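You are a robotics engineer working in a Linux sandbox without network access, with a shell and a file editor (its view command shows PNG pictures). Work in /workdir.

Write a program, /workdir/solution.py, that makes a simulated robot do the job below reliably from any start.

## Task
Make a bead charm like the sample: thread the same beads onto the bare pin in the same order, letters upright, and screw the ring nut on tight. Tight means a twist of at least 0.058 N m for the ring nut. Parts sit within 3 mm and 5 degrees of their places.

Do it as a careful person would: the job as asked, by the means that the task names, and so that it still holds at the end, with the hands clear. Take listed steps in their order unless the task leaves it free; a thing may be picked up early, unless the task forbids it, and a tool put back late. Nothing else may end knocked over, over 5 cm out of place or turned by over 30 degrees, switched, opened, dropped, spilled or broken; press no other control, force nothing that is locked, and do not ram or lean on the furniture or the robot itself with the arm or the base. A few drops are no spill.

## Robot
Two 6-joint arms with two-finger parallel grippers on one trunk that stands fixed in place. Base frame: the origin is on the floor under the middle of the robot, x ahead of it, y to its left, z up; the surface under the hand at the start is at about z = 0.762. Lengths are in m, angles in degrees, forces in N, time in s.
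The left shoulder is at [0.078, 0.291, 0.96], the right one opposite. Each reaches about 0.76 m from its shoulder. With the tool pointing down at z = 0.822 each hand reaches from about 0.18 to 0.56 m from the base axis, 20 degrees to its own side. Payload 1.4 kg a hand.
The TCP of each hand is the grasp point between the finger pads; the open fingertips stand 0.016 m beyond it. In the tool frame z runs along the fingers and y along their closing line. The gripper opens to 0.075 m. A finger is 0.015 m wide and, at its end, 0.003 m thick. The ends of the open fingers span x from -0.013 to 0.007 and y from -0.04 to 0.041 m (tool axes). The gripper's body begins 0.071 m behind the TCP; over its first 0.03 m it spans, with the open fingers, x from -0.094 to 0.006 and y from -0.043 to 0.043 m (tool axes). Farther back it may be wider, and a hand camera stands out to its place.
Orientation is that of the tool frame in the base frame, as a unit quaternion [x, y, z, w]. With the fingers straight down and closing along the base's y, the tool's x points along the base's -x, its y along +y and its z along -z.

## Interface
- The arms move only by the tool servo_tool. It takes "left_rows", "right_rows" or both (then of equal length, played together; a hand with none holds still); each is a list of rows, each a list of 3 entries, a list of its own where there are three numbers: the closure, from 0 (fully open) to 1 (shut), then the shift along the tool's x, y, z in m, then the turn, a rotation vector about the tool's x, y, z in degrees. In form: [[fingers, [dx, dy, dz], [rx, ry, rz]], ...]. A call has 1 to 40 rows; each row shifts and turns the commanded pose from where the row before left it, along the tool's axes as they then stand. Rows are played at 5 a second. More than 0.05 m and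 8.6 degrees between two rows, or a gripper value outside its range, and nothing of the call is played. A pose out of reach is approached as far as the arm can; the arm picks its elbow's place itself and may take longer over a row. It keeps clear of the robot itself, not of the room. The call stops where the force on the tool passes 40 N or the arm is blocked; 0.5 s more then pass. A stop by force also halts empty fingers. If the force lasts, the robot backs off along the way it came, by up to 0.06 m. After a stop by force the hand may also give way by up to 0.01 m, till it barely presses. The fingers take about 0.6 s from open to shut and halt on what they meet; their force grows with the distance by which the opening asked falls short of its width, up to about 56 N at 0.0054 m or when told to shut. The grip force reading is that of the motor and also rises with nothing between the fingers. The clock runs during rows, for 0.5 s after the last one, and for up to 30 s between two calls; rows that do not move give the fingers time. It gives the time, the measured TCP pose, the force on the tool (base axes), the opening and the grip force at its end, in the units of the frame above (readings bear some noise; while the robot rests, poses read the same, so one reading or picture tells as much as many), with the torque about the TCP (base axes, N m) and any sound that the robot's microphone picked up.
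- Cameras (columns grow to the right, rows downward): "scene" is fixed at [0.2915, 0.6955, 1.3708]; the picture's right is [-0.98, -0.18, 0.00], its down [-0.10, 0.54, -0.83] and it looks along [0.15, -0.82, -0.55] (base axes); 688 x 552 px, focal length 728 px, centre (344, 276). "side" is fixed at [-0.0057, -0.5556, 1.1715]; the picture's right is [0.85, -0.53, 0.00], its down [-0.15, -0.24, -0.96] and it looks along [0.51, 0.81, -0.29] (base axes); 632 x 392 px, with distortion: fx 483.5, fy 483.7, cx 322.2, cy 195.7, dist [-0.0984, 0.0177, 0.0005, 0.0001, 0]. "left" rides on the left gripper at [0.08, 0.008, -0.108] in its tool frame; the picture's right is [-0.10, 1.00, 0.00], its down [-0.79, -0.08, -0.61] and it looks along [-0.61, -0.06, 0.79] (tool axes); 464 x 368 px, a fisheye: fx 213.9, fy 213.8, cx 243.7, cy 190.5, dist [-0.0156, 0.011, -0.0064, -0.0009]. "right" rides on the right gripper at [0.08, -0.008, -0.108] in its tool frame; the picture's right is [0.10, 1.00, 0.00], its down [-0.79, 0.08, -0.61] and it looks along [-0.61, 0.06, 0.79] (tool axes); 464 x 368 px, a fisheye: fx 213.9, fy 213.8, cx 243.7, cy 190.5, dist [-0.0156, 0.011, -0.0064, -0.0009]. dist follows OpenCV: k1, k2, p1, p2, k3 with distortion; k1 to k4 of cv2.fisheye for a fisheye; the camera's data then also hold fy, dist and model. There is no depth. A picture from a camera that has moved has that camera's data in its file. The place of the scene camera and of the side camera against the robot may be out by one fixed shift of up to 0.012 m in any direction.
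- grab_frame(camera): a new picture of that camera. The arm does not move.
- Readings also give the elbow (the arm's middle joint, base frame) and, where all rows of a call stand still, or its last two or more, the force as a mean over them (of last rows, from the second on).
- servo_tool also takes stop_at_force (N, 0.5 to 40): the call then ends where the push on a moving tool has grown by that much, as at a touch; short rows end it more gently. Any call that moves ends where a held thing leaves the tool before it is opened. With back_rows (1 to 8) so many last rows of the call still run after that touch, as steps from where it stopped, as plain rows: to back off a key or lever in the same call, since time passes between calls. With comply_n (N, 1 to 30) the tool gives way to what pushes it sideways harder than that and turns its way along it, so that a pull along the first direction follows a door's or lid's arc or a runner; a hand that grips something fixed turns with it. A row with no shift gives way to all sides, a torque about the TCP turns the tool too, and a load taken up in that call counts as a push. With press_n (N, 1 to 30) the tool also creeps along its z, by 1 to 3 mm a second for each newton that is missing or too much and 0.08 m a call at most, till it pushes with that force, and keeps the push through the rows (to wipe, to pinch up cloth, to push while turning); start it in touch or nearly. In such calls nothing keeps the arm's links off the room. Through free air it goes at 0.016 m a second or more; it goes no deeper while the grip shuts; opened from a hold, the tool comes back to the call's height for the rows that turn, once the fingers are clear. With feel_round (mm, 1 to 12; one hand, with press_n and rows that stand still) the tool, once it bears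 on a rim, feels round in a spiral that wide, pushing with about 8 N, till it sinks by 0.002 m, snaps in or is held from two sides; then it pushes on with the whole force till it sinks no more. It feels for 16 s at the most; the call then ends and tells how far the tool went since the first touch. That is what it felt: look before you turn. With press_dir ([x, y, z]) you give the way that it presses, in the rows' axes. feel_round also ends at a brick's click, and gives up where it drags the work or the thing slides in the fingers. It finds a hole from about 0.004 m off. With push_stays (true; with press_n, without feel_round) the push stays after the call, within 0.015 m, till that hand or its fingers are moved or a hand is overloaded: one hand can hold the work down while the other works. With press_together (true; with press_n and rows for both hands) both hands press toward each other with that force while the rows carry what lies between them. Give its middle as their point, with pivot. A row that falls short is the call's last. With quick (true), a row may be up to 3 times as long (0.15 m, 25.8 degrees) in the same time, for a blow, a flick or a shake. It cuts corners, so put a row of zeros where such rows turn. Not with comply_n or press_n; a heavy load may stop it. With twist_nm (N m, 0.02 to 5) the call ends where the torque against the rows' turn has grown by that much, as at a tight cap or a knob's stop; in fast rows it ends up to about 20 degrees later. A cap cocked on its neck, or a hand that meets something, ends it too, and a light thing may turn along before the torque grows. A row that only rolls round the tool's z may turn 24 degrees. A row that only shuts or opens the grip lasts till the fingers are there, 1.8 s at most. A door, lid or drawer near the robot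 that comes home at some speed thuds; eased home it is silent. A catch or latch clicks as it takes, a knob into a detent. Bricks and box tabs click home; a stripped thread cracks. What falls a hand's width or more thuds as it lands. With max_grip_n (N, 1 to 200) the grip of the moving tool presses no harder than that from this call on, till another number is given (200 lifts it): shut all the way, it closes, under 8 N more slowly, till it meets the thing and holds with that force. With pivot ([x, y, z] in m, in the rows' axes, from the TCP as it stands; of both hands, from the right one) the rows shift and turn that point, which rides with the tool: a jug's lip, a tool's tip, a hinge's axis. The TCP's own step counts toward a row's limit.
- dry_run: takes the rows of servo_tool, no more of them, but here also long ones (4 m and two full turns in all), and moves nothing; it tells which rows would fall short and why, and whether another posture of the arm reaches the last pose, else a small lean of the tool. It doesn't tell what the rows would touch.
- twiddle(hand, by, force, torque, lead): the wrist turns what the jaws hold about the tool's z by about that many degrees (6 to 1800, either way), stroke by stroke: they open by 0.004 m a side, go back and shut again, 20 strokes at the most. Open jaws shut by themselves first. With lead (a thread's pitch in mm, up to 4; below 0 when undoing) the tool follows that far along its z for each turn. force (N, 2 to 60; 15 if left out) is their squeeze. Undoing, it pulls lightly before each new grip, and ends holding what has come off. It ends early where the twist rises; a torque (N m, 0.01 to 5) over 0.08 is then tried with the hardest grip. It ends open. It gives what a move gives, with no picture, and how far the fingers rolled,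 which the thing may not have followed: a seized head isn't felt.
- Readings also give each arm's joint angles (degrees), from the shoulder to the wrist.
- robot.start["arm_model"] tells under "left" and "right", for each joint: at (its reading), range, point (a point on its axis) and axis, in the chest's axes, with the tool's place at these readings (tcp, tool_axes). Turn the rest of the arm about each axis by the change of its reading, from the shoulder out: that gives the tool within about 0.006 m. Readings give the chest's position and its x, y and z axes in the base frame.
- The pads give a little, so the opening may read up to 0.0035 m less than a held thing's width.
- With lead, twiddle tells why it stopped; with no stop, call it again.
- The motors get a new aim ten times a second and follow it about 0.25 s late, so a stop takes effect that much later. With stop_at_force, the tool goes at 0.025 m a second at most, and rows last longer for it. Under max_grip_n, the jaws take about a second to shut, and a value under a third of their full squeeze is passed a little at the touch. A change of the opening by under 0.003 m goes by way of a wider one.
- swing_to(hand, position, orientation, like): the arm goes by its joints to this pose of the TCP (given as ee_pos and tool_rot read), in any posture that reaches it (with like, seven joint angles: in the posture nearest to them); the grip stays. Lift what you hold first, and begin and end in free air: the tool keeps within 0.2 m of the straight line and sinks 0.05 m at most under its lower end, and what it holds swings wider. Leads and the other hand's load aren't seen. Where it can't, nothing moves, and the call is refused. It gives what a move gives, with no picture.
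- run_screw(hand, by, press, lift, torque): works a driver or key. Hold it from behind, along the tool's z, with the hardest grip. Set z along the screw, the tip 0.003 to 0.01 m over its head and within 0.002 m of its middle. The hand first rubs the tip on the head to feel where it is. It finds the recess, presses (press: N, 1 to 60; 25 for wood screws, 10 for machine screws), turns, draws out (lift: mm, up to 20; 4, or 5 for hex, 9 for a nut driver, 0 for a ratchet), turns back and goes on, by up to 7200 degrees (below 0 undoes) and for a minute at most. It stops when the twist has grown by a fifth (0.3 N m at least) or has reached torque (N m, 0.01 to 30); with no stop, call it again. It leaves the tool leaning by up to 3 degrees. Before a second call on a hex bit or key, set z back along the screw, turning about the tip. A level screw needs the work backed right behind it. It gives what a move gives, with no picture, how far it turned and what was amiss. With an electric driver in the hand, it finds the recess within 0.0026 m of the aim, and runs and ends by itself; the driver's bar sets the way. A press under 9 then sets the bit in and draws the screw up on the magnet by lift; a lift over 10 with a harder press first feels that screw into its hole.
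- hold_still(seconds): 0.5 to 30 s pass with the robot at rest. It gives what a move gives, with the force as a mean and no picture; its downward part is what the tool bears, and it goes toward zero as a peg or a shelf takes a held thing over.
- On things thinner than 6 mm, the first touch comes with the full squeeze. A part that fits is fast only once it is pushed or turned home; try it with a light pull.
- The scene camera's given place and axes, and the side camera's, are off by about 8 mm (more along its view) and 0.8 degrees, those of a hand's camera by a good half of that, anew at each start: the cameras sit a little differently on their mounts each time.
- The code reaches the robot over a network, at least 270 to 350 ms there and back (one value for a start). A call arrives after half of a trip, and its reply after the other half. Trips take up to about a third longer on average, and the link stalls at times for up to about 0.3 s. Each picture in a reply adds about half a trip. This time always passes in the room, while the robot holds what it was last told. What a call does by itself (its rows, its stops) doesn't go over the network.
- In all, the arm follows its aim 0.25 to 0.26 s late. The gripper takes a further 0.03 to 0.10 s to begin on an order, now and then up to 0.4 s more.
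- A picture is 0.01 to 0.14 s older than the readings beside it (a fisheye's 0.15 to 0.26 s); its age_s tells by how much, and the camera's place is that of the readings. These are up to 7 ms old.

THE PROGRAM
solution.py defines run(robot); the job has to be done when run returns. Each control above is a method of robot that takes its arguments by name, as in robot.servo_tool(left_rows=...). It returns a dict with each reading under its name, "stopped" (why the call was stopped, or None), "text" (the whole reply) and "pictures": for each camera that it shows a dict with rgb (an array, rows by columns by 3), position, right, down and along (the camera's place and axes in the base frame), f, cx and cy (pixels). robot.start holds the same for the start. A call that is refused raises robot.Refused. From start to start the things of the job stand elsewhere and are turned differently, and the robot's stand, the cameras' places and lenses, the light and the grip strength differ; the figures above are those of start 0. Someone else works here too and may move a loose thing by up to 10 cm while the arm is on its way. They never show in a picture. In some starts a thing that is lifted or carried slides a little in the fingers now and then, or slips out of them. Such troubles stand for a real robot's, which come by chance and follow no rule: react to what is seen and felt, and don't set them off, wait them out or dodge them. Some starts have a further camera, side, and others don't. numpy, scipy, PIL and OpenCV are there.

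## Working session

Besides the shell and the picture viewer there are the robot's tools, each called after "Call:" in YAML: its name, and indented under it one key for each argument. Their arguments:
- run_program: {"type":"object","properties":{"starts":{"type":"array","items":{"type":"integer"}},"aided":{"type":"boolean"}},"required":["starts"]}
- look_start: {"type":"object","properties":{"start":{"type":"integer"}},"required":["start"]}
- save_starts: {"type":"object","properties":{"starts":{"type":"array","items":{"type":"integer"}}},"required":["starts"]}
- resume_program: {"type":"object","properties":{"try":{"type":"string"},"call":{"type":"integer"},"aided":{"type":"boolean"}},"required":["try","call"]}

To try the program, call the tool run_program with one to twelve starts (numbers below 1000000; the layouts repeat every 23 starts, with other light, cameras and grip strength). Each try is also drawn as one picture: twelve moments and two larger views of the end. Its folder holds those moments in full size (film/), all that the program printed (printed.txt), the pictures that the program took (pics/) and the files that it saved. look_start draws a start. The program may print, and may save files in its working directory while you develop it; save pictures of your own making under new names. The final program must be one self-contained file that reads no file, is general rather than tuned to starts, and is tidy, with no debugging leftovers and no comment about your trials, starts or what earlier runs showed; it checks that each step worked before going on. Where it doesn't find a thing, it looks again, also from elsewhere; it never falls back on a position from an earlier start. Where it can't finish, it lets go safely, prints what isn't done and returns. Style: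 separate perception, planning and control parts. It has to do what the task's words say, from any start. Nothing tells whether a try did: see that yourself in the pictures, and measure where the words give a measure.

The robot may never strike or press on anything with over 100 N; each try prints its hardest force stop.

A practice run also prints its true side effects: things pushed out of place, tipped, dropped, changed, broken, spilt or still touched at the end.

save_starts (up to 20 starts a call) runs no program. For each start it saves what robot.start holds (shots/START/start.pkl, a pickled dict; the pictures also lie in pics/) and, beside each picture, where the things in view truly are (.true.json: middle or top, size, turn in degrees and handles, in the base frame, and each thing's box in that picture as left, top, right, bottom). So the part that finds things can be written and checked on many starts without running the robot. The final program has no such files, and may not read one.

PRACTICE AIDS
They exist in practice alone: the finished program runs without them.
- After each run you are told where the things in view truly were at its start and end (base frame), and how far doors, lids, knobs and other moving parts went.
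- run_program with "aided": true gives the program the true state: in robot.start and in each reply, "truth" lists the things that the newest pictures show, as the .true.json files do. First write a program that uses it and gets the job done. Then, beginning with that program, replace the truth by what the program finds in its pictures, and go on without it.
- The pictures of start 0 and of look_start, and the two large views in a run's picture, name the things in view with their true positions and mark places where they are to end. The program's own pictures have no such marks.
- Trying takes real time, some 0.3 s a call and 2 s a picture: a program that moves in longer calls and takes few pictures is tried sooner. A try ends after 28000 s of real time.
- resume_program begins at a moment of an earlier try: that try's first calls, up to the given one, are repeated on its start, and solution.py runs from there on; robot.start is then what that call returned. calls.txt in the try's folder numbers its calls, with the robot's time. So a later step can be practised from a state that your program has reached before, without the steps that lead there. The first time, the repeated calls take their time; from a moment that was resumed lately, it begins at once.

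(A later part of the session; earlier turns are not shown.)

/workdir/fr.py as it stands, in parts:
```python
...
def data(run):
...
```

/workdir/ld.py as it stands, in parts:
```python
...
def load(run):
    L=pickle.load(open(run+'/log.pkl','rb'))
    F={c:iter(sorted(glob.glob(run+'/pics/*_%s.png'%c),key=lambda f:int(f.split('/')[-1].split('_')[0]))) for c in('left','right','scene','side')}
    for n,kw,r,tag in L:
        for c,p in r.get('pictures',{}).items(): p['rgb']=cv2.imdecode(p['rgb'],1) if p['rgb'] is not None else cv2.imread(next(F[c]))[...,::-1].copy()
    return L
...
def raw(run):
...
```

```bash
cd /workdir && cat src/32_chart.py src/12_arm.py
```

```text
# ======================================================================================
# Perception: the table and what stands on it
# ======================================================================================

CHART_CORNER, CHART_CELL, CHART_SIZE = np.array([0.10, -0.50]), 2.5 * MM, (480, 320)


def chart_cells(points):
    return (points[..., :2] - CHART_CORNER) / CHART_CELL


def look_up(chart, points):
    return sample(chart, chart_cells(points))


def chart_points(z):
    rows, columns = np.indices(CHART_SIZE)
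    return np.dstack([CHART_CORNER[0] + CHART_CELL * columns, CHART_CORNER[1] + CHART_CELL * rows, np.full(CHART_SIZE, z)])


def distance_to(region):
    """For each cell of the chart the distance to the region, negative inside it."""
    outside, inside = (cv2.distanceTransform(m.astype(np.uint8), cv2.DIST_L2, 5) for m in (~region, region))
    return CHART_CELL * np.clip(np.where(region, 0.5 - inside, outside - 0.5), -400, 400)


def opened(region, radius):
    """The region without its parts that are too narrow for a disc."""
    return distance_to(distance_to(region) < -radius) < radius


def filled(outline):
    return cv2.fillConvexPoly(np.zeros(CHART_SIZE, np.uint8), np.int32(16 * outline).reshape(-1, 2), 1, shift=4) > 0


def chart_votes(views, ground, z):
    """For each cell, how many views show a kind of ground there, and how many show the cell at all."""
    points, votes, seen = chart_points(z), 0.0, 0.0
    for view in views:
        pixels = view.project(points)
        weight = view.is_clear(pixels) * step((0.6 - np.linalg.norm(points - view.pose.p, axis=-1)) / 0.15)
        votes, seen = votes + weight * sample(view.likeness(ground), pixels), seen + weight
    return votes, seen


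def chart_table(views, fixtures):
    """The distances from each cell to the bead board and to the clutter, which is whatever else hides the table."""
    wood, seen = chart_votes(views, "wood", TABLE_Z)
    table = filled(cv2.convexHull(cv2.findNonZero(np.uint8(opened(wood > 0.4 * seen + 0.2, 15 * MM)))))
    unknown = np.all([np.linalg.norm(chart_points(0)[..., :2] - place[:2], axis=-1) > 45 * MM for place in fixtures], axis=0)
    grey, seen_higher = chart_votes(views, "board", BOARD_Z)
    patches, count = ndimage.label(opened((grey > 0.45 * seen_higher + 0.1) & table & unknown, 8 * MM))
    board = np.zeros(CHART_SIZE, bool)
    if count:
        largest = patches == 1 + np.argmax(np.bincount(patches.ravel())[1:])
        board = filled(cv2.boxPoints(cv2.minAreaRect(cv2.findNonZero(np.uint8(largest)))))
    clutter = opened((wood < np.minimum(0.15 * seen, 0.5) + 0.01) & ~board & unknown, 20 * MM)
    return distance_to(board), distance_to(clutter)


def find_sample(views):
    """The foot of the upright row of coloured beads."""
    cells, votes = chart_points(0)[::2, ::2], 0.0
    for view in views:
        coloured = np.max([view.likeness(hue) for hue in set(HUES.values()) - {"black", "white"}], axis=0) * view.clear
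        heights = SAMPLE_FOOT_Z + STACK_LENGTH * np.linspace(0.05, 0.95, 10)
        votes = votes + np.mean([sample(coloured, view.project(cells + z * UP)) for z in heights], axis=0) ** 2
    peaks = ndimage.gaussian_filter(votes, 1) - ndimage.gaussian_filter(votes, 6)
    near = peaks >= 0.7 * peaks.max()
    near = ndimage.label(near)[0]
    near = near == near.flat[np.argmax(peaks)]
    return np.average(cells[near], axis=0, weights=peaks[near]) + SAMPLE_FOOT_Z * UP


def bead_evidence(views, kind, feet):
    """From -1 to 1, how much the views speak for the bead standing upright on each of the points."""
    shape, total, count = kind.shape, 0.0, 0.0
    heights = shape.height * np.linspace(0.15, 0.85, 5)
    for view in views:
        facing = level(heading(view.pose.p - feet[0]) + np.linspace(-45, 45, 5))
        pixels = view.project(feet[:, None, None] + heights[:, None, None] * UP + 0.46 * shape.width * facing)
        off = (sample(view.tones, pixels) - COLOURS[kind.colour] + 0.15 * UP) * (1, 1, 0.6 if kind.colour in ("black", "white") else 0.15)
        best = np.sort(np.linalg.norm(off, axis=-1), axis=-1)[..., :3].mean(-1)
        weight = view.is_clear(pixels).all(-1) * (view.scale(feet[0]) / 1000) ** 2
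        total, count = total + np.sum(weight * np.clip(1 - best / 0.25, -1, 1), axis=1), count + weight.sum(1)
    return total / (count + 0.5)


def stack_evidence(views, kind, foot):
    """How much the views speak for the bead standing within a few millimetres of a point on a pin."""
    return bead_evidence(views, kind, foot + MM * np.arange(-4, 5)[:, None] * UP).max()


def read_stack(views, foot):
    """The beads that fill a pin, from the bottom up, and the evidence for the least certain of them."""
    slack, length = 4, round(STACK_LENGTH / MM)
    feet = foot + MM * np.arange(-slack, length + slack + 2)[:, None] * UP
    evidence = {kind: bead_evidence(views, kind, feet) for kind in BEADS}
    readings = []
    for start in range(2 * slack + 1):
        stacks = {0: (0.0, [], 1.0)}
        for filled_to, kind in product(range(length), BEADS):
            if filled_to in stacks:
                (score, kinds, weakest), height = stacks[filled_to], round(kind.shape.height / MM)
                value = evidence[kind][start + filled_to]
                longer = score + height * value, kinds + [kind], min(weakest, value)
                stacks[filled_to + height] = max(stacks.get(filled_to + height, longer), longer, key=itemgetter(0))
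        readings += [stack for filled_to, stack in stacks.items() if abs(filled_to - length) <= 1]
    return max(readings, key=itemgetter(0))[1:]


@dataclass(eq=False)
class Thing:
    """A loose part, or the pin's gold collar; its landmark is the middle of what shows of it."""
    hue: str
    mark: Landmark
    kind: Kind = None
    R: np.ndarray = field(default_factory=lambda: np.eye(3))
    belief: float = 0.0

    @property
    def pose(self):
        return Pose(self.mark.place - self.R @ self.kind.shape.centroid, self.R)


class Scene:
    """What the pictures so far tell about the things on the table."""
    BEAD_Z = TABLE_Z + 11 * MM

    def __init__(self):
        self.gauge, self.things, self.stack = Gauge(), [], []
        self.collar = self.tip = self.sample = self.board = self.clutter = self.nut_height = None

    @property
    def stack_top(self):
        return np.r_[self.tip.place[:2], PIN_FOOT_Z + sum(kind.shape.height for kind in self.stack)]

    def ground(self, point):
        return BOARD_Z if self.board is not None and look_up(self.board, point) < 0 else TABLE_Z

    def find(self, kind):
        return max((thing for thing in self.things if thing.kind is kind), key=lambda thing: thing.belief, default=None)

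    def take_in(self, shots, gates=(2.5, 1.2)):
        """Find the known things among the shots' blobs, within ever fewer degrees, and adjust to them."""
        for gate in gates:
            for shot, thing in product(shots, self.things + [self.collar] * bool(self.collar)):
                if thing not in shot.fitted:
                    self._sight_blob(shot, thing, gate)
            self.gauge.adjust(shots, (4 * gate, 2 * gate))

    @staticmethod
    def _sight_blob(shot, thing, gate):
        point = shot.view.pose.inverse().apply(thing.mark.place)
        blobs = [blob for blob in shot.blobs if blob.hue == thing.hue and blob.is_bead_sized(norm(point))]
        nearest = min(blobs, key=lambda blob: angle_between(blob.ray, point), default=None)
        shot.sightings.pop(thing.mark, None)
        if nearest and angle_between(nearest.ray, point) < gate:
            nearest.explained = True
            shows_in_part = thing.hue == "white" or thing.kind is RING_NUT or (thing.hue == "warm" and not thing.kind)
            shot.sight(thing.mark, nearest.ray * norm(point), (4 if shows_in_part else 1) * max(0.8 * MM, 0.003 * norm(point)))

    @staticmethod
    def _sight_match(shot, thing, match):
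        seen = shot.view.pose.inverse().apply(match.pose.apply(match.kind.shape.centroid))
        shot.sight(thing.mark, seen, 0.0025 * norm(seen) * (2 if match.kind is RING_NUT else 1), 0.05 * norm(seen))
        shot.fitted.add(thing)

    def add_thing(self, hue, place):
        self.things.append(Thing(hue, self.gauge.add_landmark(place, (0.05, 0.05, 3 * MM))))
        return self.things[-1]

    def note_put_down(self, kind, pose):
        thing = self.add_thing(HUES[kind.colour], pose.apply(kind.shape.centroid))
        thing.kind, thing.belief = kind, 1.0
        self._set_turn(thing, come_to_rest(kind.shape, pose.R))

    def _may_lean(self, thing):
        """Whether something is near enough to prop the thing up."""
        place = thing.mark.place
        others = [(other.mark.place, 27 * MM) for other in self.things if other is not thing]
        others += [(self.tip.place, 50 * MM), (self.sample, 65 * MM)]
        return -5 * MM < look_up(self.board, place) < 17 * MM or any(norm((place - at)[:2]) < reach for at, reach in others)

    def _set_turn(self, thing, R):
        """Note how a thing lies, and so at what height its middle is."""
        shape, mark = thing.kind.shape, thing.mark
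        resting = come_to_rest(shape, R)
        is_level = not self._may_lean(thing) or norm(to_rotvec(resting @ R.T)) < (30 if shape is NUT else 9)
        thing.R = resting if is_level else R
        ground = self.ground(mark.place) if is_level else TABLE_Z
        mark.expected[2] = ground + shape.depth(thing.R) + thing.R[2] @ shape.centroid
        mark.spread[2] = (0.5 if is_level else 1.5) * MM

    def _identify(self, thing, shots):
        """Tell a thing's kind from the nearest shots that show it, or forget it if it is no part at all."""
        kinds, shots = kinds_of(thing.hue), [shot for shot in shots if thing.mark in shot.sightings]
        nearest = sorted(shots, key=lambda shot: norm(shot.view.pose.p - thing.mark.place))[:3 if len(kinds) > 1 else 2]
        matches = [{match.kind: match for match in recognise(shot.view, kinds, thing.mark.place, 3)} for shot in nearest]
        beliefs = {kind: np.mean([found[kind].belief for found in matches] or [0]) for kind in kinds}
        thing.kind = max(kinds, key=beliefs.get)
        thing.belief = beliefs[thing.kind] * min(1, 0.4 + 0.1 * len(shots))
        if beliefs[thing.kind] < 0.3:
            self.things.remove(thing)
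            return
        for shot, found in zip(nearest, matches):
            self._sight_match(shot, thing, found[thing.kind])
        self._set_turn(thing, stood_up(matches[0][thing.kind].pose.R))
        thing.mark.spread[2] = 2 * MM

    def inspect(self, shot, thing):
        """Tell anew from a near shot what a thing is and how it lies; it is forgotten if it has gone."""
        match, place = recognise(shot.view, kinds_of(thing.hue), thing.mark.place)[0], thing.mark.place
        seen = match.pose.apply(match.kind.shape.centroid)
        shot.sightings.pop(thing.mark, None)
        if match.belief < 0.35 or norm(on_sight_line(shot.view, seen, place, 1) - place) > 9 * MM or norm(seen - place) > 25 * MM:
            self.things.remove(thing)
            return
        thing.kind, thing.belief, thing.mark = match.kind, match.belief, self.gauge.add_landmark(place, np.full(3, 2 * MM))
        self._set_turn(thing, match.pose.R)
        self._sight_match(shot, thing, match)
        self.gauge.adjust([shot])

    def follow_up(self, shot, thing):
        """Refine a thing's pose from a further shot; False if it isn't where it was."""
        match = track(shot.view, thing.kind, thing.pose, 6 * MM, 10)
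        if match.belief < 0.3:
            return False
        self._set_turn(thing, thing.pose.toward(match.pose, 0.6).R)
        self._sight_match(shot, thing, match)
        self.gauge.adjust([shot], (20, 10, 5))
        return True

    def _is_on_a_pin(self, shot, blob):
        """Whether the blob may belong to the sample or to what is threaded on the pin."""
        feet = [self.sample] * (self.sample is not None) + ([self.tip.place] if self.tip else [])
        points = [np.r_[foot[:2], z] for foot in feet for z in np.arange(COLLAR_Z, PIN_TIP_Z + 0.035, 4 * MM)]
        return any(norm(np.cross(point, blob.ray)) < 11 * MM for point in shot.view.pose.inverse().apply(np.reshape(points, (-1, 3))))

    def _clusters(self, shots, wanted, z, radius, support):
        """Hues and places on which the wanted blobs of at least so many shots agree, best supported first."""
        found = []
        for shot, blob in ((shot, blob) for shot in shots for blob in shot.blobs if wanted(blob)):
            place = shot.view.at_height(blob.ray, z)
            distance = norm(place - shot.view.pose.p)
            if blob.is_bead_sized(distance) and shot.view.pose.p[2] - z > 0.33 * distance and not self._is_on_a_pin(shot, blob):
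                found.append((shot, blob.hue, place))
        while found:
            groups = [{other[0]: other for other in found if other[1] == hue and norm(other[2] - place) < radius}
                      for _, hue, place in found]
            group = list(max(groups, key=len).values())
            if len(group) < support:
                return
            hue, place = group[0][1], np.median([member[2] for member in group], axis=0)
            found = [other for other in found if other[1] != hue or norm(other[2] - place) > 1.6 * radius]
            yield hue, place

    def _is_vacant(self, place, things):
        """Whether a loose part could lie there beside these things."""
        return (look_up(self.clutter, place) > 0 and all(norm(place - thing.mark.place) > 14 * MM for thing in things)
                and norm((place - self.sample)[:2]) > 35 * MM and norm((place - self.tip.place)[:2]) > 30 * MM)

    def discover(self, shots, support, hues=HUES.values()):
        """Add the things that so many of the shots show and that are not yet known."""
        def is_new(blob):
            return blob.hue in hues and blob.alone > 0.3 and not blob.explained

        for hue, place in self._clusters(shots, is_new, self.BEAD_Z, 8 * MM, support):
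            if self._is_vacant(place, [thing for thing in self.things if thing.hue == hue]):
                thing = self.add_thing(hue, place)
                for shot in shots:
                    self._sight_blob(shot, thing, 2.5)
        self.take_in(shots)
        for thing in [thing for thing in self.things if not thing.kind]:
            self._identify(thing, shots)
        self.take_in(shots)
        ranked, self.things = sorted(self.things, key=lambda thing: -thing.belief), []
        for thing in ranked:
            if self._is_vacant(thing.mark.place, [other for other in self.things if other.hue == thing.hue]):
                self.things.append(thing)

    def survey(self, shots):
        """Calibrate the arms on the beads that are alone in their hue, then find all the rest; False without a pin."""
        views = [shot.view for shot in shots]
        for hue in sorted(set(HUES.values()) - {"black"} - {thing.hue for thing in self.things}):
            clusters = self._clusters(shots, lambda blob: blob.hue == hue and blob.alone > 0.7, self.BEAD_Z, 0.05, 3)
            for _, place in islice(clusters, int(len(kinds_of(hue)) == 1)):
                self.add_thing(hue, place)
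        self.take_in(shots, (12, 6, 3, 1.5))
        self.sample = find_sample(views)
        collars = [place for _, place in self._clusters(shots, lambda blob: blob.hue == "warm", COLLAR_Z, 10 * MM, 2)]
        evidence = [sum(max(find_pin_tip(view, np.r_[place[:2], PIN_TIP_Z], 12 * MM)[1] - 0.6, 0) for view in views)
                    for place in collars]
        if max(evidence, default=0) < 0.4:
            return False
        collar = collars[np.argmax(evidence)]
        self.tip = self.gauge.add_landmark(np.r_[collar[:2], PIN_TIP_Z], (5 * MM, 5 * MM, 0.3 * MM))
        self.collar = Thing("warm", self.gauge.add_landmark(collar, (0.05, 0.05, 2 * MM)))
        for reach in (12 * MM, 5 * MM):
            for shot in shots:
                self.sight_tip(shot, reach)
            self.take_in(shots)
        for _ in range(2):
            self.board, self.clutter = chart_table(views, (self.sample, self.tip.place))
            self.discover(shots, 2)
            self.sample = find_sample(views)
        return True

    @property
    def is_full(self):
        return bool(self.stack) and self.stack_top[2] > PIN_TIP_Z - 18 * MM

    def see_tip(self, view, expected, reach):
        """Where the pin's free end shows near a point, by way of the top bead once the pin is full, or None."""
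        if not self.is_full:
            point, clarity = find_pin_tip(view, expected, reach)
            return point if clarity > 0.65 else None
        top = self.stack[-1]
        middle = expected + self.stack_top + top.shape.foot - self.tip.place
        turns = turn(UP, (0,) if top.shape.is_round else (0, 22, 45, 68))
        match = track(view, top, Pose(middle), reach, 1 if top.shape.is_round else 8, turns)
        return on_sight_line(view, match.pose.p, middle, 1) + expected - middle if match.belief > 0.35 else None

    def sight_tip(self, shot, reach):
        """Note where a shot shows the pin's tip; tells whether it does."""
        point = self.see_tip(shot.view, self.tip.place, reach)
        shot.sightings.pop(self.tip, None)
        if point is not None:
            seen = shot.view.pose.inverse().apply(point)
            shot.sight(self.tip, seen, 0.002 * norm(seen))
        return point is not None

    def see_nut(self, shot, azimuths):
        """The azimuth, near one of some, of the ring of the nut on the pin, or None if it doesn't show; its height is noted."""
        middle = np.r_[self.tip.place[:2], self.nut_height]
        match = track(shot.view, RING_NUT, Pose(middle, turn(UP, azimuths[0])), 4 * MM, 6, turn(UP, azimuths - azimuths[0]))
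        if match.belief < 0.25:
            return None
        self.nut_height += 0.6 * (on_sight_line(shot.view, match.pose.p, middle, np.array([1, 1, 10]))[2] - self.nut_height)
        return heading(match.pose.R[:, 0])


# ======================================================================================
# Known beforehand: the robot's arms and hands
# ======================================================================================

SIDES = {"left": 1, "right": -1}
STAND_FRONT, STAND_TOP = 0.175, 0.845
FULL_OPENING = 75 * MM
FINGER_FRONT = 6 * MM
FINGER_Z = MM * np.array([16, 8, 0, -8, -16, -24, -32, -42, -55])
FINGER_BACK = MM * np.array([-3.1, -12.9, -21.1, -27.6, -34.3, -41, -62, -94, -94])
FINGER_THICKNESS = MM * np.array([2.85, 4.2, 5.7, 6.95, 9.7, 13.2, 16.4, 20.6, 25])
FINGER_CORNER = np.array([FINGER_FRONT, 0, FINGER_Z[0]])


def finger_sections(opening, z):
    """The corners (inner front, outer front, inner back) of both fingers at the depths z, in tool axes."""
    back, thickness = (np.interp(-z, -FINGER_Z, row) for row in (FINGER_BACK, FINGER_THICKNESS))
    front, inner = np.full_like(z, FINGER_FRONT), np.full_like(z, opening / 2)
    recess = 0.0475 * (10.5 * MM - z)
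    corners = np.array([[front, inner, z], [front, inner + thickness, z], [back, inner + recess, z]]).transpose(0, 2, 1)
    return np.array([corners, corners * (1, -1, 1)])


class Linkage:
    """One arm's kinematics: base yaw, three pitch joints, wrist yaw and tool roll."""
    AXES = np.array([UP, EY, EY, EY, EX, UP])
    LINKS = np.array([[0.02, 0, 0], [0, 0, 0.264], [-0.06, 0, 0.245], [0, 0, 0.074], [0, 0, 0], [0.044, 0, 0.1662]])
    LIMITS = np.array([[-140, 140], [-88, 118], [2, 175], [-88, 88], [-88, 88], [-118, 118]])
    MASSES = np.array([0, 1.4, 1.0, 0.45, 0.35, 0.6])

    def __init__(self, base):
        self.base = base

    def chain(self, joints):
        """The tool's pose, and a point on each joint's axis and that axis."""
        joints = np.asarray(joints, float)
        pose, pivots, axes = Pose(np.broadcast_to(self.base, joints.shape[:-1] + (3,))), [], []
        for index, (axis, link) in enumerate(zip(self.AXES, self.LINKS)):
            R = pose.R @ turn(axis, joints[..., index])
            pivots.append(pose.p)
            axes.append(R @ axis)
            pose = Pose(pose.p + R @ link, R)
        return pose, np.stack(pivots, -2), np.stack(axes, -2)

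    def tool(self, joints):
        return self.chain(joints)[0]

    def joints(self, tool):
        wrist = tool.p - tool.R @ self.LINKS[5] - self.base
        yaw = np.degrees(np.arctan2(wrist[..., 1], wrist[..., 0]))
        R = turn(UP, -yaw) @ tool.R
        pitch = np.arctan2(R[..., 0, 2], R[..., 2, 2]) % (2 * np.pi)
        out = np.hypot(wrist[..., 0], wrist[..., 1]) - self.LINKS[0, 0] - self.LINKS[3, 2] * np.sin(pitch)
        up = wrist[..., 2] - self.LINKS[3, 2] * np.cos(pitch)
        upper, fore = norm(self.LINKS[1]), norm(self.LINKS[2])
        bend = np.arccos(np.clip((out ** 2 + up ** 2 - upper ** 2 - fore ** 2) / (2 * upper * fore), -1, 1))
        shoulder = np.arctan2(out, up) - np.arctan2(fore * np.sin(bend), upper + fore * np.cos(bend))
        elbow = bend - np.arctan2(self.LINKS[2, 0], self.LINKS[2, 2])
        rest = [shoulder, elbow, pitch - shoulder - elbow, -np.arcsin(np.clip(R[..., 1, 2], -1, 1)),
                np.arctan2(R[..., 1, 0], R[..., 1, 1])]
        return np.stack([yaw, *np.degrees(rest)], -1)

    def leeway(self, joints):
        """Degrees left to the nearest joint limit or to the stretched elbow."""
        to_limits = np.minimum(joints - self.LIMITS[:, 0], self.LIMITS[:, 1] - joints).min(-1)
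        return np.minimum(to_limits, (joints[..., 2] - 24) / 2)

    def gravity_torques(self, joints):
        tool, pivots, axes = self.chain(joints)
        middles = (pivots + np.concatenate([pivots[..., 1:, :], (tool.p - 0.04 * tool.axis)[..., None, :]], -2)) / 2
        beyond = np.triu(np.ones((6, 6))) * self.MASSES
        moments = beyond @ middles - beyond.sum(1)[:, None] * pivots
        return np.sum(np.cross(moments, -9.81 * UP) * axes, -1)
```

```bash
cd /workdir && cat dev/trace.py dev/log.py ld.py wd.py nb.sh; ls runs | tail -40 | tr '\n' ' '
```

```text
import time as _time, traceback as _tb
_f = open('notes.txt', 'w')
TAP = None; JOB = None; _stack = []
def _fmt(x):
    if isinstance(x, np.ndarray): return ','.join('%.1f' % v for v in x.ravel())
    if isinstance(x, (float, np.floating)): return '%.2f' % x
    return str(x)
def say(*a): print(*map(_fmt, a), file=_f, flush=True)
def now(): return max(r.get('t', 0) for _, _, r, _ in TAP.log[-3:])
def tru(kind):
    t = TAP.truth.get(str(kind)); return t
def tc(kind):
    t = tru(kind); return np.array(t['centre']) if t else np.full(3, np.nan)
def tys(kind):
    t = tru(kind); return 'y%.0f t%.0f' % (t['yaw'], t['tilt']) if t else ''
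def ttip(): return np.r_[tc('charm pin')[:2], PIN_TIP_Z]
def tilt_of(R): return np.degrees(np.arccos(np.clip(R[2, 2], -1, 1)))
def wrapfn(owner, name, after=None, before=None, tag=False):
    f = owner[name] if isinstance(owner, dict) else getattr(owner, name)
    def g(*a, **k):
        if tag: _stack.append(name); TAP.tag = '/'.join(_stack)
        if before: before(*a, **k)
        try: r = f(*a, **k)
        except (Setback, Unfinished) as e:
            if not getattr(e, 'told', 0): say('!!', name, type(e).__name__, e); e.told = 1
            raise
        finally:
            if tag: _stack.pop(); TAP.tag = '/'.join(_stack)
        if after: after(r, *a, **k)
        return r
    if isinstance(owner, dict): owner[name] = g
    else: setattr(owner, name, g)
G = globals()
def _surveyed(r, job):
    sc = job.scene; say('survey t', now(), 'tip', (sc.tip.place - ttip())[:2] * 1e3, ''.join(k.letter or k.colour[0] for k in job.order), 'things', len(sc.things), 'missing', [str(k) for k in job.order + [RING_NUT] if not sc.find(k)])
def _grasp(g, arms, sc, th, like=None, un=()):
    say(' plan', 'LR'[arms.index(g.arm)], 'az %.0f lean %.0f%s eff %.0f cost %.1f' % (azimuth_of(g.pose), np.degrees(np.arcsin(g.pose.axis @ level(azimuth_of(g.pose)))), ('r%.0f' % np.degrees(np.arcsin(g.pose.R[2, 1])) if abs(g.pose.R[2, 1]) > .01 else '') + '*' * (not g.is_square), lean_against(right_way_up(th.kind.shape, g.pose.inverse() @ th.pose).axis), g.cost), 'at', th.pose.p * 1e3, 'err', (th.pose.p - tc(th.kind)) * 1e3, 'y%.0f t%.0f' % (heading(th.R[:, 0]), tilt_of(th.R)), '/', tys(th.kind), 'B', th.belief)
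_last = {}
def _held(r, shot, kind, inside, doubt=False):
    m = _fits[1:3]; P = shot.hand @ r
    if r is inside or norm(r.p - inside.p) > 1.2 * MM or angle_between(r.axis, inside.axis) > 3 or doubt:
        say('  held', 'UNSEEN' if r is inside else (r.p - inside.p) * 1e3, 'turn %.0f t%.0f' % (angle_between(r.axis, inside.axis), tilt_of(P.R)), '/', tys(kind), 'B', m[0].belief, 'cost', np.array([f.cost for f in _fits[1:]]).round(), 'ang %.0f' % angle_between(m[0].pose.axis, m[1].pose.axis), 'op', shot.view.opening * 1e3)
_fits = []
wrapfn(Patch, 'refine', lambda r, *a, **k: _fits.append(r))
def _relerr(job, hand):
    "believed minus true place of the load against the tip: depth, side, up"
    ld = hand.load; e = ((hand.pose @ ld.inside).p - job.scene.tip.place) - (tc(ld.kind) - ttip())
    return turn(UP, -azimuth_of(hand.pose)) @ e * 1e3
DATA = []
def npics(): return sum(len(e[2].get('pictures', {})) for e in TAP.log[1:])
def _pose(P): return (P.p.copy(), P.R.copy())
def _premeasure(w, view, shot, seen, kind, inside):
    DATA.append(dict(kind=(BEADS + [RING_NUT]).index(kind), pic=npics() - 1, back=_last['back'], wcam=_pose(w.backdrop.pose), hcam=_pose(shot.view.pose), hand=_pose(shot.hand), mount=_pose(shot.arm.mount), wmount=_pose(_last['wmount']),
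        inside=_pose(inside), tip=w.tip.copy(), aim=w.aim.copy(), knows=w.knows_height, seen=seen.copy(), lost=seen is w.aim, opening=shot.view.opening, truth=tru(kind), pin=tru('charm pin')))
wrapfn(Watch, 'measure', before=_premeasure)
def _measure(r, job, hand, watch, shot=None):
    k = hand.load.kind; Z = turn(UP, -azimuth_of(hand.pose)); d = DATA[-1]; ins = hand.load.inside
    true = tc(k) + hand.pose.R @ ins.R @ k.shape.foot - ttip()
    say('   gap', _stack[-1][:4], Z @ r * 1e3, 'err', Z @ (r - true) * 1e3, 'slide %.1f swiv %.0f' % (norm(ins.p - d['inside'][0]) * 1e3, angle_between(ins.axis, d['inside'][1][:, 2])), 't%.0f' % tilt_of(hand.pose.R @ ins.R), tys(k), 'pin t%.0f' % tru('charm pin')['tilt'], 'LOST' * d['lost'], 'n', len(TAP.log))
def _posted(w, job, hand, skip):
    _last.update(back=npics() - 1, wmount=job.other(hand).model.mount); v = w.backdrop.pose.p - w.tip
    say('  watch d %.0f aside %.0f' % (norm(v) * 1e3, wrap(heading(-v) - azimuth_of(hand.pose))), 'off', (w.tip - job.scene.tip.place) * 1e3, 'clar', _last.get('tip', 0))
def _ring(r, job, hand, az, guess, doubt): say('  ring az %.0f guess %.0f+-%.0f ring %.0f' % (az, guess % 180, doubt, r % 180), '/ %.0f' % (tru(RING_NUT)['yaw'] % 180 if tru(RING_NUT) else -1), 'z', job.scene.nut_height * 1e3, tc(RING_NUT)[2] * 1e3, 'B', _last['track'].belief)
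def _twist(r, job, hand, by, speed, tq): say('  twist by %.0f' % by, 'end %.0f' % azimuth_of(hand.pose), 'op', _last['op'], hand.opening * 1e3, 'F', hand.reply[hand.side + '_grasp_force'], (r or '')[:70][28:])
wrapfn(Job, 'survey', _surveyed, tag=True)
wrapfn(Job, 'add', before=lambda job, k: say('==', k, 't', now(), 'cpu %.0f' % _time.process_time()))
for _n in ('approach', 'pick', 'line_up', 'hover', 'is_on_pin', 'thread', 'drop_bead', 'start_nut', 'tighten', 'check_charm', 'travel', 'check_load'): wrapfn(Job, _n, tag=_n not in ('travel', 'check_load'))
for _n in ('set_down', 'recover', 'look_at', 'sweep', 'jog'): wrapfn(Job, _n, before=lambda *a, n=_n: 'survey' in _stack[:1] and n == 'sweep' or say(' >', n), tag=True)
wrapfn(G, 'plan_grasp', _grasp)
def _route(r, arm, ob, start, goal, op, load=None):
    path = np.vstack([np.linspace(a, b, 30) for a, b in zip([start] + r, r)]); g = np.minimum(*[x[:, 0] for x in ob.arm_gaps(arm, path, op, load)])
    if g.min() < min(0.025, 0.8 * g[0], 0.8 * g[-1]): say('  ROUTE', len(r), np.array([g[0], g.min(), g[-1]]) * 1e3)
wrapfn(G, 'plan_route', _route)
wrapfn(G, 'track', lambda r, *a, **k: _last.update(track=r))
wrapfn(G, 'find_pin_tip', lambda r, *a, **k: _last.update(tip=r[1]))
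wrapfn(G, 'see_held', _held, lambda *a, **k: _fits.clear())
wrapfn(G, 'stack_evidence', lambda r, v, k, f: say('  stack', r, 'true z', tc(k)[2] * 1e3, tys(k)))
wrapfn(G, 'read_stack', lambda r, *a: say(' read', ''.join(k.letter or k.colour[0] for k in r[0]), r[1]))
wrapfn(G, 'plan_strokes', lambda r, *a: say(' range', np.array(r)))
wrapfn(Scene, 'inspect', lambda r, sc, shot, th: th in sc.things or say(' gone'))
wrapfn(Scene, 'follow_up', lambda r, sc, shot, th: say('  follow', r, 'err', (th.pose.p - tc(th.kind)) * 1e3, 'y%.0f t%.0f' % (heading(th.R[:, 0]), tilt_of(th.R)), 'B', _last['track'].belief))
wrapfn(Hand, 'ease_off', before=lambda h: h.bears_down and say('  TOUCH', h.reply[h.side + '_contact_force'][2]))
wrapfn(HoleSearch, 'best', lambda r, s: say('  aim', np.array([norm(r) * 1e3])))
wrapfn(Job, 'measure', _measure)
wrapfn(Job, 'post_watch', _posted, tag=True)
wrapfn(Job, 'face_ring', _ring, tag=True)
wrapfn(Job, 'twist', _twist, before=lambda job, hand, *a: _last.update(op=hand.opening * 1e3))
_run = run
def run(robot):
    global TAP
    TAP = Tap(robot)
    try: _run(TAP)
    except Exception: say(_tb.format_exc()); print(_tb.format_exc()[-900:])
    finally: say('end t', now(), 'calls', len(TAP.log), 'cpu %.0f' % _time.process_time()); TAP.save(); _pickle.dump(DATA, open('data.pkl', 'wb'))


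import pickle as _pickle
np.set_printoptions(precision=4, suppress=True, linewidth=170)
CAP = 950
class Tap:
    """records every call"""
    def __init__(s, robot):
        s._r = robot; s.start = robot.start; s.Refused = robot.Refused; s.log = [('start', {}, robot.start, '')]; s.tag = ''
        s.truth = {t['name']: t for t in robot.start.get('truth', [])}
    def __getattr__(s, name):
        f = getattr(s._r, name)
        def call(**kw):
            if len(s.log) > CAP: raise RuntimeError('call cap')
            r = f(**kw); s.log.append((name, kw, _lean(r), s.tag))
            for t in r.get('truth', []) or []: s.truth[t['name']] = t
            return r
        return call
    def save(s):
        _pickle.dump([(n, kw, _lean(r), tag) for n, kw, r, tag in s.log], open('log.pkl', 'wb'))
def _lean(r): return dict(r, pictures={c: dict(p, rgb=None) for c, p in r.get('pictures', {}).items()})
import glob,pickle,cv2,numpy as np
def load(run):
    L=pickle.load(open(run+'/log.pkl','rb'))
    F={c:iter(sorted(glob.glob(run+'/pics/*_%s.png'%c),key=lambda f:int(f.split('/')[-1].split('_')[0]))) for c in('left','right','scene','side')}
    for n,kw,r,tag in L:
        for c,p in r.get('pictures',{}).items(): p['rgb']=cv2.imdecode(p['rgb'],1) if p['rgb'] is not None else cv2.imread(next(F[c]))[...,::-1].copy()
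    return L
import glob
from lib import *
np.set_printoptions(precision=2,suppress=True,linewidth=170)
RUNS=sorted(glob.glob('runs/005_*')+glob.glob('runs/006_*'),key=lambda r:int(r.split('start')[1]))
def raw(run):
    "start reply, [(side, picture, last reply, tag, truth)]"
    L=load(run); last=L[0][2]; out=[]; T={t['name']:t for t in last.get('truth',[])}
    for n,kw,r,tag in L[1:]:
        if 'left_ee_pos' in r: last=r
        for t in r.get('truth',[]) or []: T[t['name']]=t
        for c,p in r.get('pictures',{}).items(): out.append((c,p,last,tag,dict(T)))
    return L[0][2],out
import pickle, glob, numpy as np, cv2
from lib import *
np.set_printoptions(precision=2, suppress=True, linewidth=170)
KINDS = BEADS + [RING_NUT]
def records(pat='runs/024_start*/data.pkl'):
    out = []
    for f in sorted(glob.glob(pat)):
        for d in pickle.load(open(f, 'rb')):
            d['run'] = f.split('/')[1]; out.append(d)
    return out
def views(d):
    vs = []
    for (cp, cR, mp, mR, op), pic in zip(d['cams'], d['pics']):
        v = View(dict(pic, rgb=cv2.imdecode(pic['rgb'], cv2.IMREAD_COLOR)), op); v.pose = Pose(cp, cR); v.mount = Pose(mp, mR); v.hide_hand(v.mount); vs.append(v)
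    return vs
def crop(v, point, half=40, zoom=6):
    c = np.round(v.project(point)).astype(int); im = cv2.copyMakeBorder(np.uint8(v.rgb), 200, 200, 200, 200, 0)
    im = im[c[1] + 200 - half:c[1] + 200 + half, c[0] + 200 - half:c[0] + 200 + half]
    im = cv2.resize(im, None, fx=zoom, fy=zoom, interpolation=cv2.INTER_CUBIC)
    return im, (lambda pts: (v.project(pts) - (c - half) + 0.5) * zoom - 0.5)
def sheet(ims, cols, name='v/a.png'):
    ims = [i[::-1, ::-1] for i in ims]
    while len(ims) % cols: ims.append(np.zeros_like(ims[0]))
    cv2.imwrite(name, np.vstack([np.hstack(ims[k:k + cols]) for k in range(0, len(ims), cols)])[..., ::-1])
if __name__ == '__main__':
    R = records(); print(len(R))
    for i, d in enumerate(R): print(i, d['run'], KINDS[d['kind']], d['opening'])
    ims = [crop(views(d)[1], d['tip'] + 10 * MM * UP, 40, 4)[0] for d in R[2::3]]
    sheet(ims, 5)
# brief notes: one line per part
for r in "$@"; do echo "#### $r"; awk '
/^==/{if(l)print l; l=$2" "$3":"; next}
/^ plan/{p=" "$2$4"/"$6"/c"$10; if($NF<0.5)p=p"(B"$NF")"; if(p!=lp)l=l p; lp=p; next}
/^  follow False/{l=l" FOLLOW-FAIL"; next}
/^  held/{if($2=="UNSEEN")l=l" unseen"; else {split($2,a,","); if(a[1]^2+a[3]^2>4||$4>3)l=l" slid("$2",a"$4","$8")"}; next}
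/^   gap/{if($9>0)l=l" SWIV"$9; if($2=="line"){n++; e=$5}; if($2=="thre"){split($3,g,","); split($5,f,","); if(n)l=l" "n"["e"]"; n=0; l=l" "int(-g[3]+.5)"/"int(f[3]-g[3]+.5)}; next}
/^  stack/{l=l" s"$2; next}
/^  ring|^  twist|^  follow|^ range|^  watch|^  aim/{next}
{l=l" <"$0">"}
END{print l}' runs/$r/notes.txt; done
022_start1 022_start11 022_start12 022_start13 022_start15 022_start19 022_start21 022_start22 022_start4 022_start5 022_start8 022_start9 023_start0 023_start10 023_start14 023_start16 023_start17 023_start2 023_start3 023_start6 023_start7 024_start0 024_start10 024_start14 024_start17 024_start2 024_start6 024_start7 025_start0 025_start1 025_start11 025_start13 025_start19 025_start2 025_start21 025_start22 025_start5 025_start7 025_start8 025_start9 
```

```bash
cd /workdir && cat > dr.py <<'EOF'
import sys,pickle
from ld import *
run='runs/'+sys.argv[1]
start,P=raw(run); D=pickle.load(open(run+'/data.pkl','rb'))
for d in D[:int(sys.argv[2])]:
    c,p,last,tag,T=P[d['pic']]; cb,pb,lb,_,_=P[d['back']]
    a=np.float32(cv2.cvtColor(pb['rgb'],cv2.COLOR_RGB2GRAY)); b=np.float32(cv2.cvtColor(p['rgb'],cv2.COLOR_RGB2GRAY))
    w=cv2.createHanningWindow(a.shape[::-1],cv2.CV_32F)
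    sh,resp=cv2.phaseCorrelate(a[:200,100:380].copy(),b[:200,100:380].copy())
    print(d['kind'],d['pic'],d['back'],c,cb,'campos',(np.array(p['position'])-pb['position'])*1e3,'along',np.degrees(np.array(p['along'])-pb['along']),'shift %.2f %.2f'%sh, 'j',np.array(last[c+'_joint angles'])-lb[c+'_joint angles'])
EOF
python3 dr.py 025_start0 30; grep -v follow runs/025_start0/notes.txt | head -40
```

```text
0 20 18 left left campos [-0.1  0.  -0.1] along [-0.01 -0.01 -0.01] shift 0.11 0.14 j [0.1 0.  0.  0.  0.  0.  0. ]
0 22 18 left left campos [-0.5 -0.1 -0.4] along [-0.02 -0.03 -0.03] shift 0.30 0.34 j [ 0.1 -0.1  0.   0.1 -0.1  0.   0. ]
0 24 18 left left campos [-0.8 -0.1 -0.4] along [-0.05 -0.06 -0.03] shift 0.37 0.43 j [ 0.1 -0.1  0.   0.1 -0.1  0.   0.1]
0 26 18 left left campos [-0.9 -0.2 -0.5] along [-0.05 -0.07 -0.03] shift 0.39 0.48 j [ 0.2 -0.1  0.   0.2 -0.1  0.   0.1]
0 28 18 left left campos [-0.9 -0.2 -0.6] along [-0.05 -0.07 -0.03] shift 0.44 0.51 j [ 0.2 -0.1  0.   0.2 -0.1  0.   0.1]
0 30 18 left left campos [-1.  -0.2 -0.6] along [-0.05 -0.07 -0.03] shift 0.47 0.55 j [ 0.2 -0.1  0.   0.2 -0.1  0.   0.1]
3 41 39 right right campos [-0.1  0.  -0.2] along [-0.01  0.01 -0.03] shift -0.03 0.17 j [0. 0. 0. 0. 0. 0. 0.]
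3 43 39 right right campos [-0.2 -0.3 -0.8] along [-0.01  0.02 -0.1 ] shift -0.11 0.49 j [0.1 0.  0.  0.1 0.  0.  0. ]
3 45 39 right right campos [-0.3 -0.3 -1. ] along [-0.02  0.03 -0.13] shift -0.15 0.70 j [0.1 0.  0.  0.1 0.  0.  0. ]
3 47 39 right right campos [-0.4 -0.3 -1.2] along [-0.02  0.03 -0.15] shift -0.22 0.90 j [0.1 0.  0.  0.1 0.  0.1 0. ]
3 49 39 right right campos [-0.9 -0.2 -1.8] along [-0.03  0.06 -0.25] shift -0.68 1.18 j [0.1 0.1 0.  0.2 0.  0.1 0. ]
3 51 39 right right campos [-1.  -0.2 -2.2] along [-0.04  0.07 -0.3 ] shift -0.79 1.53 j [0.2 0.1 0.  0.3 0.  0.1 0. ]
3 53 39 right right campos [-1.1  0.1 -2.1] along [-0.04  0.07 -0.34] shift -0.86 1.64 j [ 0.2  0.1  0.   0.3 -0.1  0.1  0. ]
3 55 39 right right campos [-1.2  0.1 -2.2] along [-0.04  0.07 -0.36] shift -0.92 1.80 j [ 0.2  0.1  0.   0.3 -0.1  0.1  0. ]
3 57 39 right right campos [-1.2  0.2 -2.3] along [-0.04  0.07 -0.37] shift -0.84 2.16 j [ 0.2  0.1  0.   0.3 -0.1  0.1  0. ]
3 59 39 right right campos [-1.3  0.2 -2.6] along [-0.04  0.07 -0.41] shift -0.95 2.57 j [ 0.2  0.1  0.   0.4 -0.1  0.1  0. ]
3 61 39 right right campos [-1.3 -0.1 -3. ] along [-0.04  0.07 -0.42] shift -1.00 2.64 j [ 0.2  0.1  0.   0.4 -0.1  0.1  0. ]
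3 63 39 right right campos [-1.3 -0.1 -3.1] along [-0.04  0.08 -0.43] shift -1.05 2.68 j [ 0.2  0.2  0.   0.4 -0.1  0.1  0. ]
3 65 39 right right campos [-1.3 -0.1 -3.2] along [-0.03  0.07 -0.44] shift -1.05 2.81 j [ 0.2  0.2  0.   0.4 -0.1  0.1  0. ]
3 67 39 right right campos [-1.3 -0.1 -3.2] along [-0.03  0.07 -0.45] shift -1.07 2.86 j [ 0.2  0.2  0.   0.4 -0.1  0.1  0. ]
3 69 39 right right campos [-1.4  0.  -3.4] along [-0.03  0.07 -0.46] shift -1.08 2.99 j [ 0.2  0.2  0.   0.4 -0.1  0.1  0.1]
3 71 39 right right campos [-1.4  0.  -3.4] along [-0.03  0.07 -0.46] shift -1.21 3.01 j [ 0.2  0.2  0.   0.4 -0.2  0.1  0.1]
3 73 39 right right campos [-1.3  0.1 -3.4] along [-0.02  0.06 -0.47] shift -1.25 3.20 j [ 0.3  0.2  0.   0.4 -0.2  0.2  0.1]
3 75 39 right right campos [-1.3  0.1 -3.4] along [-0.02  0.06 -0.47] shift -1.23 3.21 j [ 0.3  0.2  0.   0.4 -0.2  0.2  0.1]
3 77 39 right right campos [-1.3  0.2 -3.4] along [-0.02  0.06 -0.47] shift -1.24 3.21 j [ 0.3  0.2  0.   0.4 -0.2  0.2  0.1]
3 79 39 right right campos [-1.3  0.2 -3.4] along [-0.02  0.06 -0.48] shift -1.26 3.20 j [ 0.3  0.2  0.   0.4 -0.2  0.2  0.1]
3 81 39 right right campos [-1.3  0.2 -3.5] along [-0.02  0.06 -0.48] shift -1.28 3.27 j [ 0.3  0.2  0.   0.4 -0.2  0.2  0.1]
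3 83 39 right right campos [-1.3  0.2 -3.5] along [-0.01  0.06 -0.48] shift -1.31 3.29 j [ 0.3  0.2  0.   0.4 -0.2  0.2  0.1]
3 85 39 right right campos [-1.3  0.2 -3.5] along [-0.01  0.05 -0.48] shift -1.30 3.31 j [ 0.3  0.2  0.   0.4 -0.2  0.2  0.1]
3 87 39 right right campos [-1.3  0.2 -3.6] along [-0.01  0.05 -0.48] shift -1.30 3.32 j [ 0.3  0.2  0.   0.4 -0.2  0.2  0.1]
 read btEKAMwp 0.24
survey t 41.60 tip 2.4,-12.4 btEKAMwp things 13 missing []
== black disc bead t 41.60 cpu 35
 plan R az 30 lean 35 eff 35 cost 0.0 at 439.1,-96.9,769.4 err -1.9,-10.9,1.4 y0 t0 / y158 t0 B 0.95
 plan R az 30 lean 35 eff 35 cost 0.0 at 438.9,-97.1,768.0 err -2.1,-11.1,0.0 y-0 t0 / y158 t0 B 0.96
  held -0.6,0.0,-0.8 turn 0 t0 / y158 t0 B 0.95 cost 157.0,117.0 ang 11 op 25.00
  watch d 250 aside -73 off 0.3,0.4,-0.4 clar 0.79
   gap hove -0.9,-1.2,14.6 err -0.3,-0.4,0.6 slide 0.2 swiv 0 t0 y167 t0 pin t0  n 47
  aim 0.0
   gap line -1.1,1.3,5.1 err -0.2,0.7,1.1 slide 0.1 swiv 0 t1 y167 t1 pin t0  n 56
   gap line 0.3,1.0,6.7 err -0.2,0.2,0.7 slide 0.1 swiv 0 t1 y167 t1 pin t0  n 61
   gap line 0.3,0.6,6.0 err -0.2,-0.2,1.0 slide 0.1 swiv 0 t1 y167 t1 pin t0  n 64
   gap thre -0.3,0.2,-9.8 err 0.7,-0.4,1.2 slide 0.0 swiv 0 t3 y167 t2 pin t0  n 67
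   gap thre 0.3,0.5,-9.6 err -0.1,-0.2,1.4 slide 0.1 swiv 0 t3 y167 t2 pin t0  n 70
  stack -0.96 true z 796.00 y168 t0
  stack 0.54 true z 796.00 y168 t0
== teal barrel bead t 130.30 cpu 41
 plan L az -20 lean 35 eff 35 cost 0.0 at 432.1,184.3,779.5 err 6.1,-11.7,0.5 y0 t0 / y16 t0 B 0.88
 plan L az -20 lean 35 eff 35 cost 0.0 at 432.1,183.8,779.0 err 6.1,-12.2,0.0 y0 t0 / y16 t0 B 0.95
  held 0.1,-0.0,0.1 turn 0 t0 / y16 t0 B 0.98 cost 67.0,66.0 ang 1 op 17.20
  watch d 270 aside 64 off 0.7,-1.0,-0.1 clar 0.90
   gap hove 1.1,0.8,15.8 err 0.2,0.2,0.8 slide 2.1 swiv 0 t0 y7 t3 pin t0  n 96
  aim 0.0
   gap line 1.1,0.2,3.1 err 0.9,1.0,1.1 slide 0.4 swiv 0 t1 y7 t4 pin t0  n 102
   gap line -0.0,0.3,5.8 err 1.0,0.8,1.8 slide 0.1 swiv 0 t1 y7 t3 pin t0  n 106
   gap thre 2.8,0.4,1.1 err 3.0,0.4,1.1 slide 0.4 swiv 0 t1 y7 t3 pin t1  n 109
  aim 0.2
   gap line -0.9,-0.2,3.7 err 1.0,0.8,1.7 slide 0.1 swiv 0 t1 y7 t3 pin t0  n 119
   gap line -1.0,1.4,5.0 err 2.0,0.7,3.0 slide 0.0 swiv 0 t1 y8 t3 pin t0  n 128
   gap line -0.2,0.7,4.5 err 2.3,0.9,2.5 slide 0.1 swiv 0 t1 y8 t3 pin t0  n 133
   gap line 0.0,-0.4,4.5 err 2.0,0.6,3.5 slide 0.0 swiv 0 t1 y7 t3 pin t0  n 138
   gap thre 3.9,-1.0,2.3 err 4.5,0.4,2.3 slide 0.6 swiv 0 t1 y7 t3 pin t1  n 141
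  aim 0.2
   gap line -0.6,-0.7,7.1 err 2.2,0.8,4.1 slide 1.0 swiv 0 t1 y7 t3 pin t0  n 151
   gap line -0.3,-0.4,6.0 err 1.7,0.7,5.0 slide 0.2 swiv 0 t1 y7 t3 pin t0  n 154
   gap thre 5.0,-0.4,3.3 err 4.7,0.5,3.3 slide 0.8 swiv 0 t1 y7 t3 pin t2  n 157
  aim 0.2
   gap line -0.3,0.1,3.7 err 2.1,0.2,3.7 slide 0.0 swiv 0 t1 y8 t3 pin t0  n 162
   gap thre 0.6,-0.0,3.9 err 2.6,1.0,3.9 slide 0.1 swiv 0 t1 y8 t3 pin t0  n 165
  aim 0.6
```

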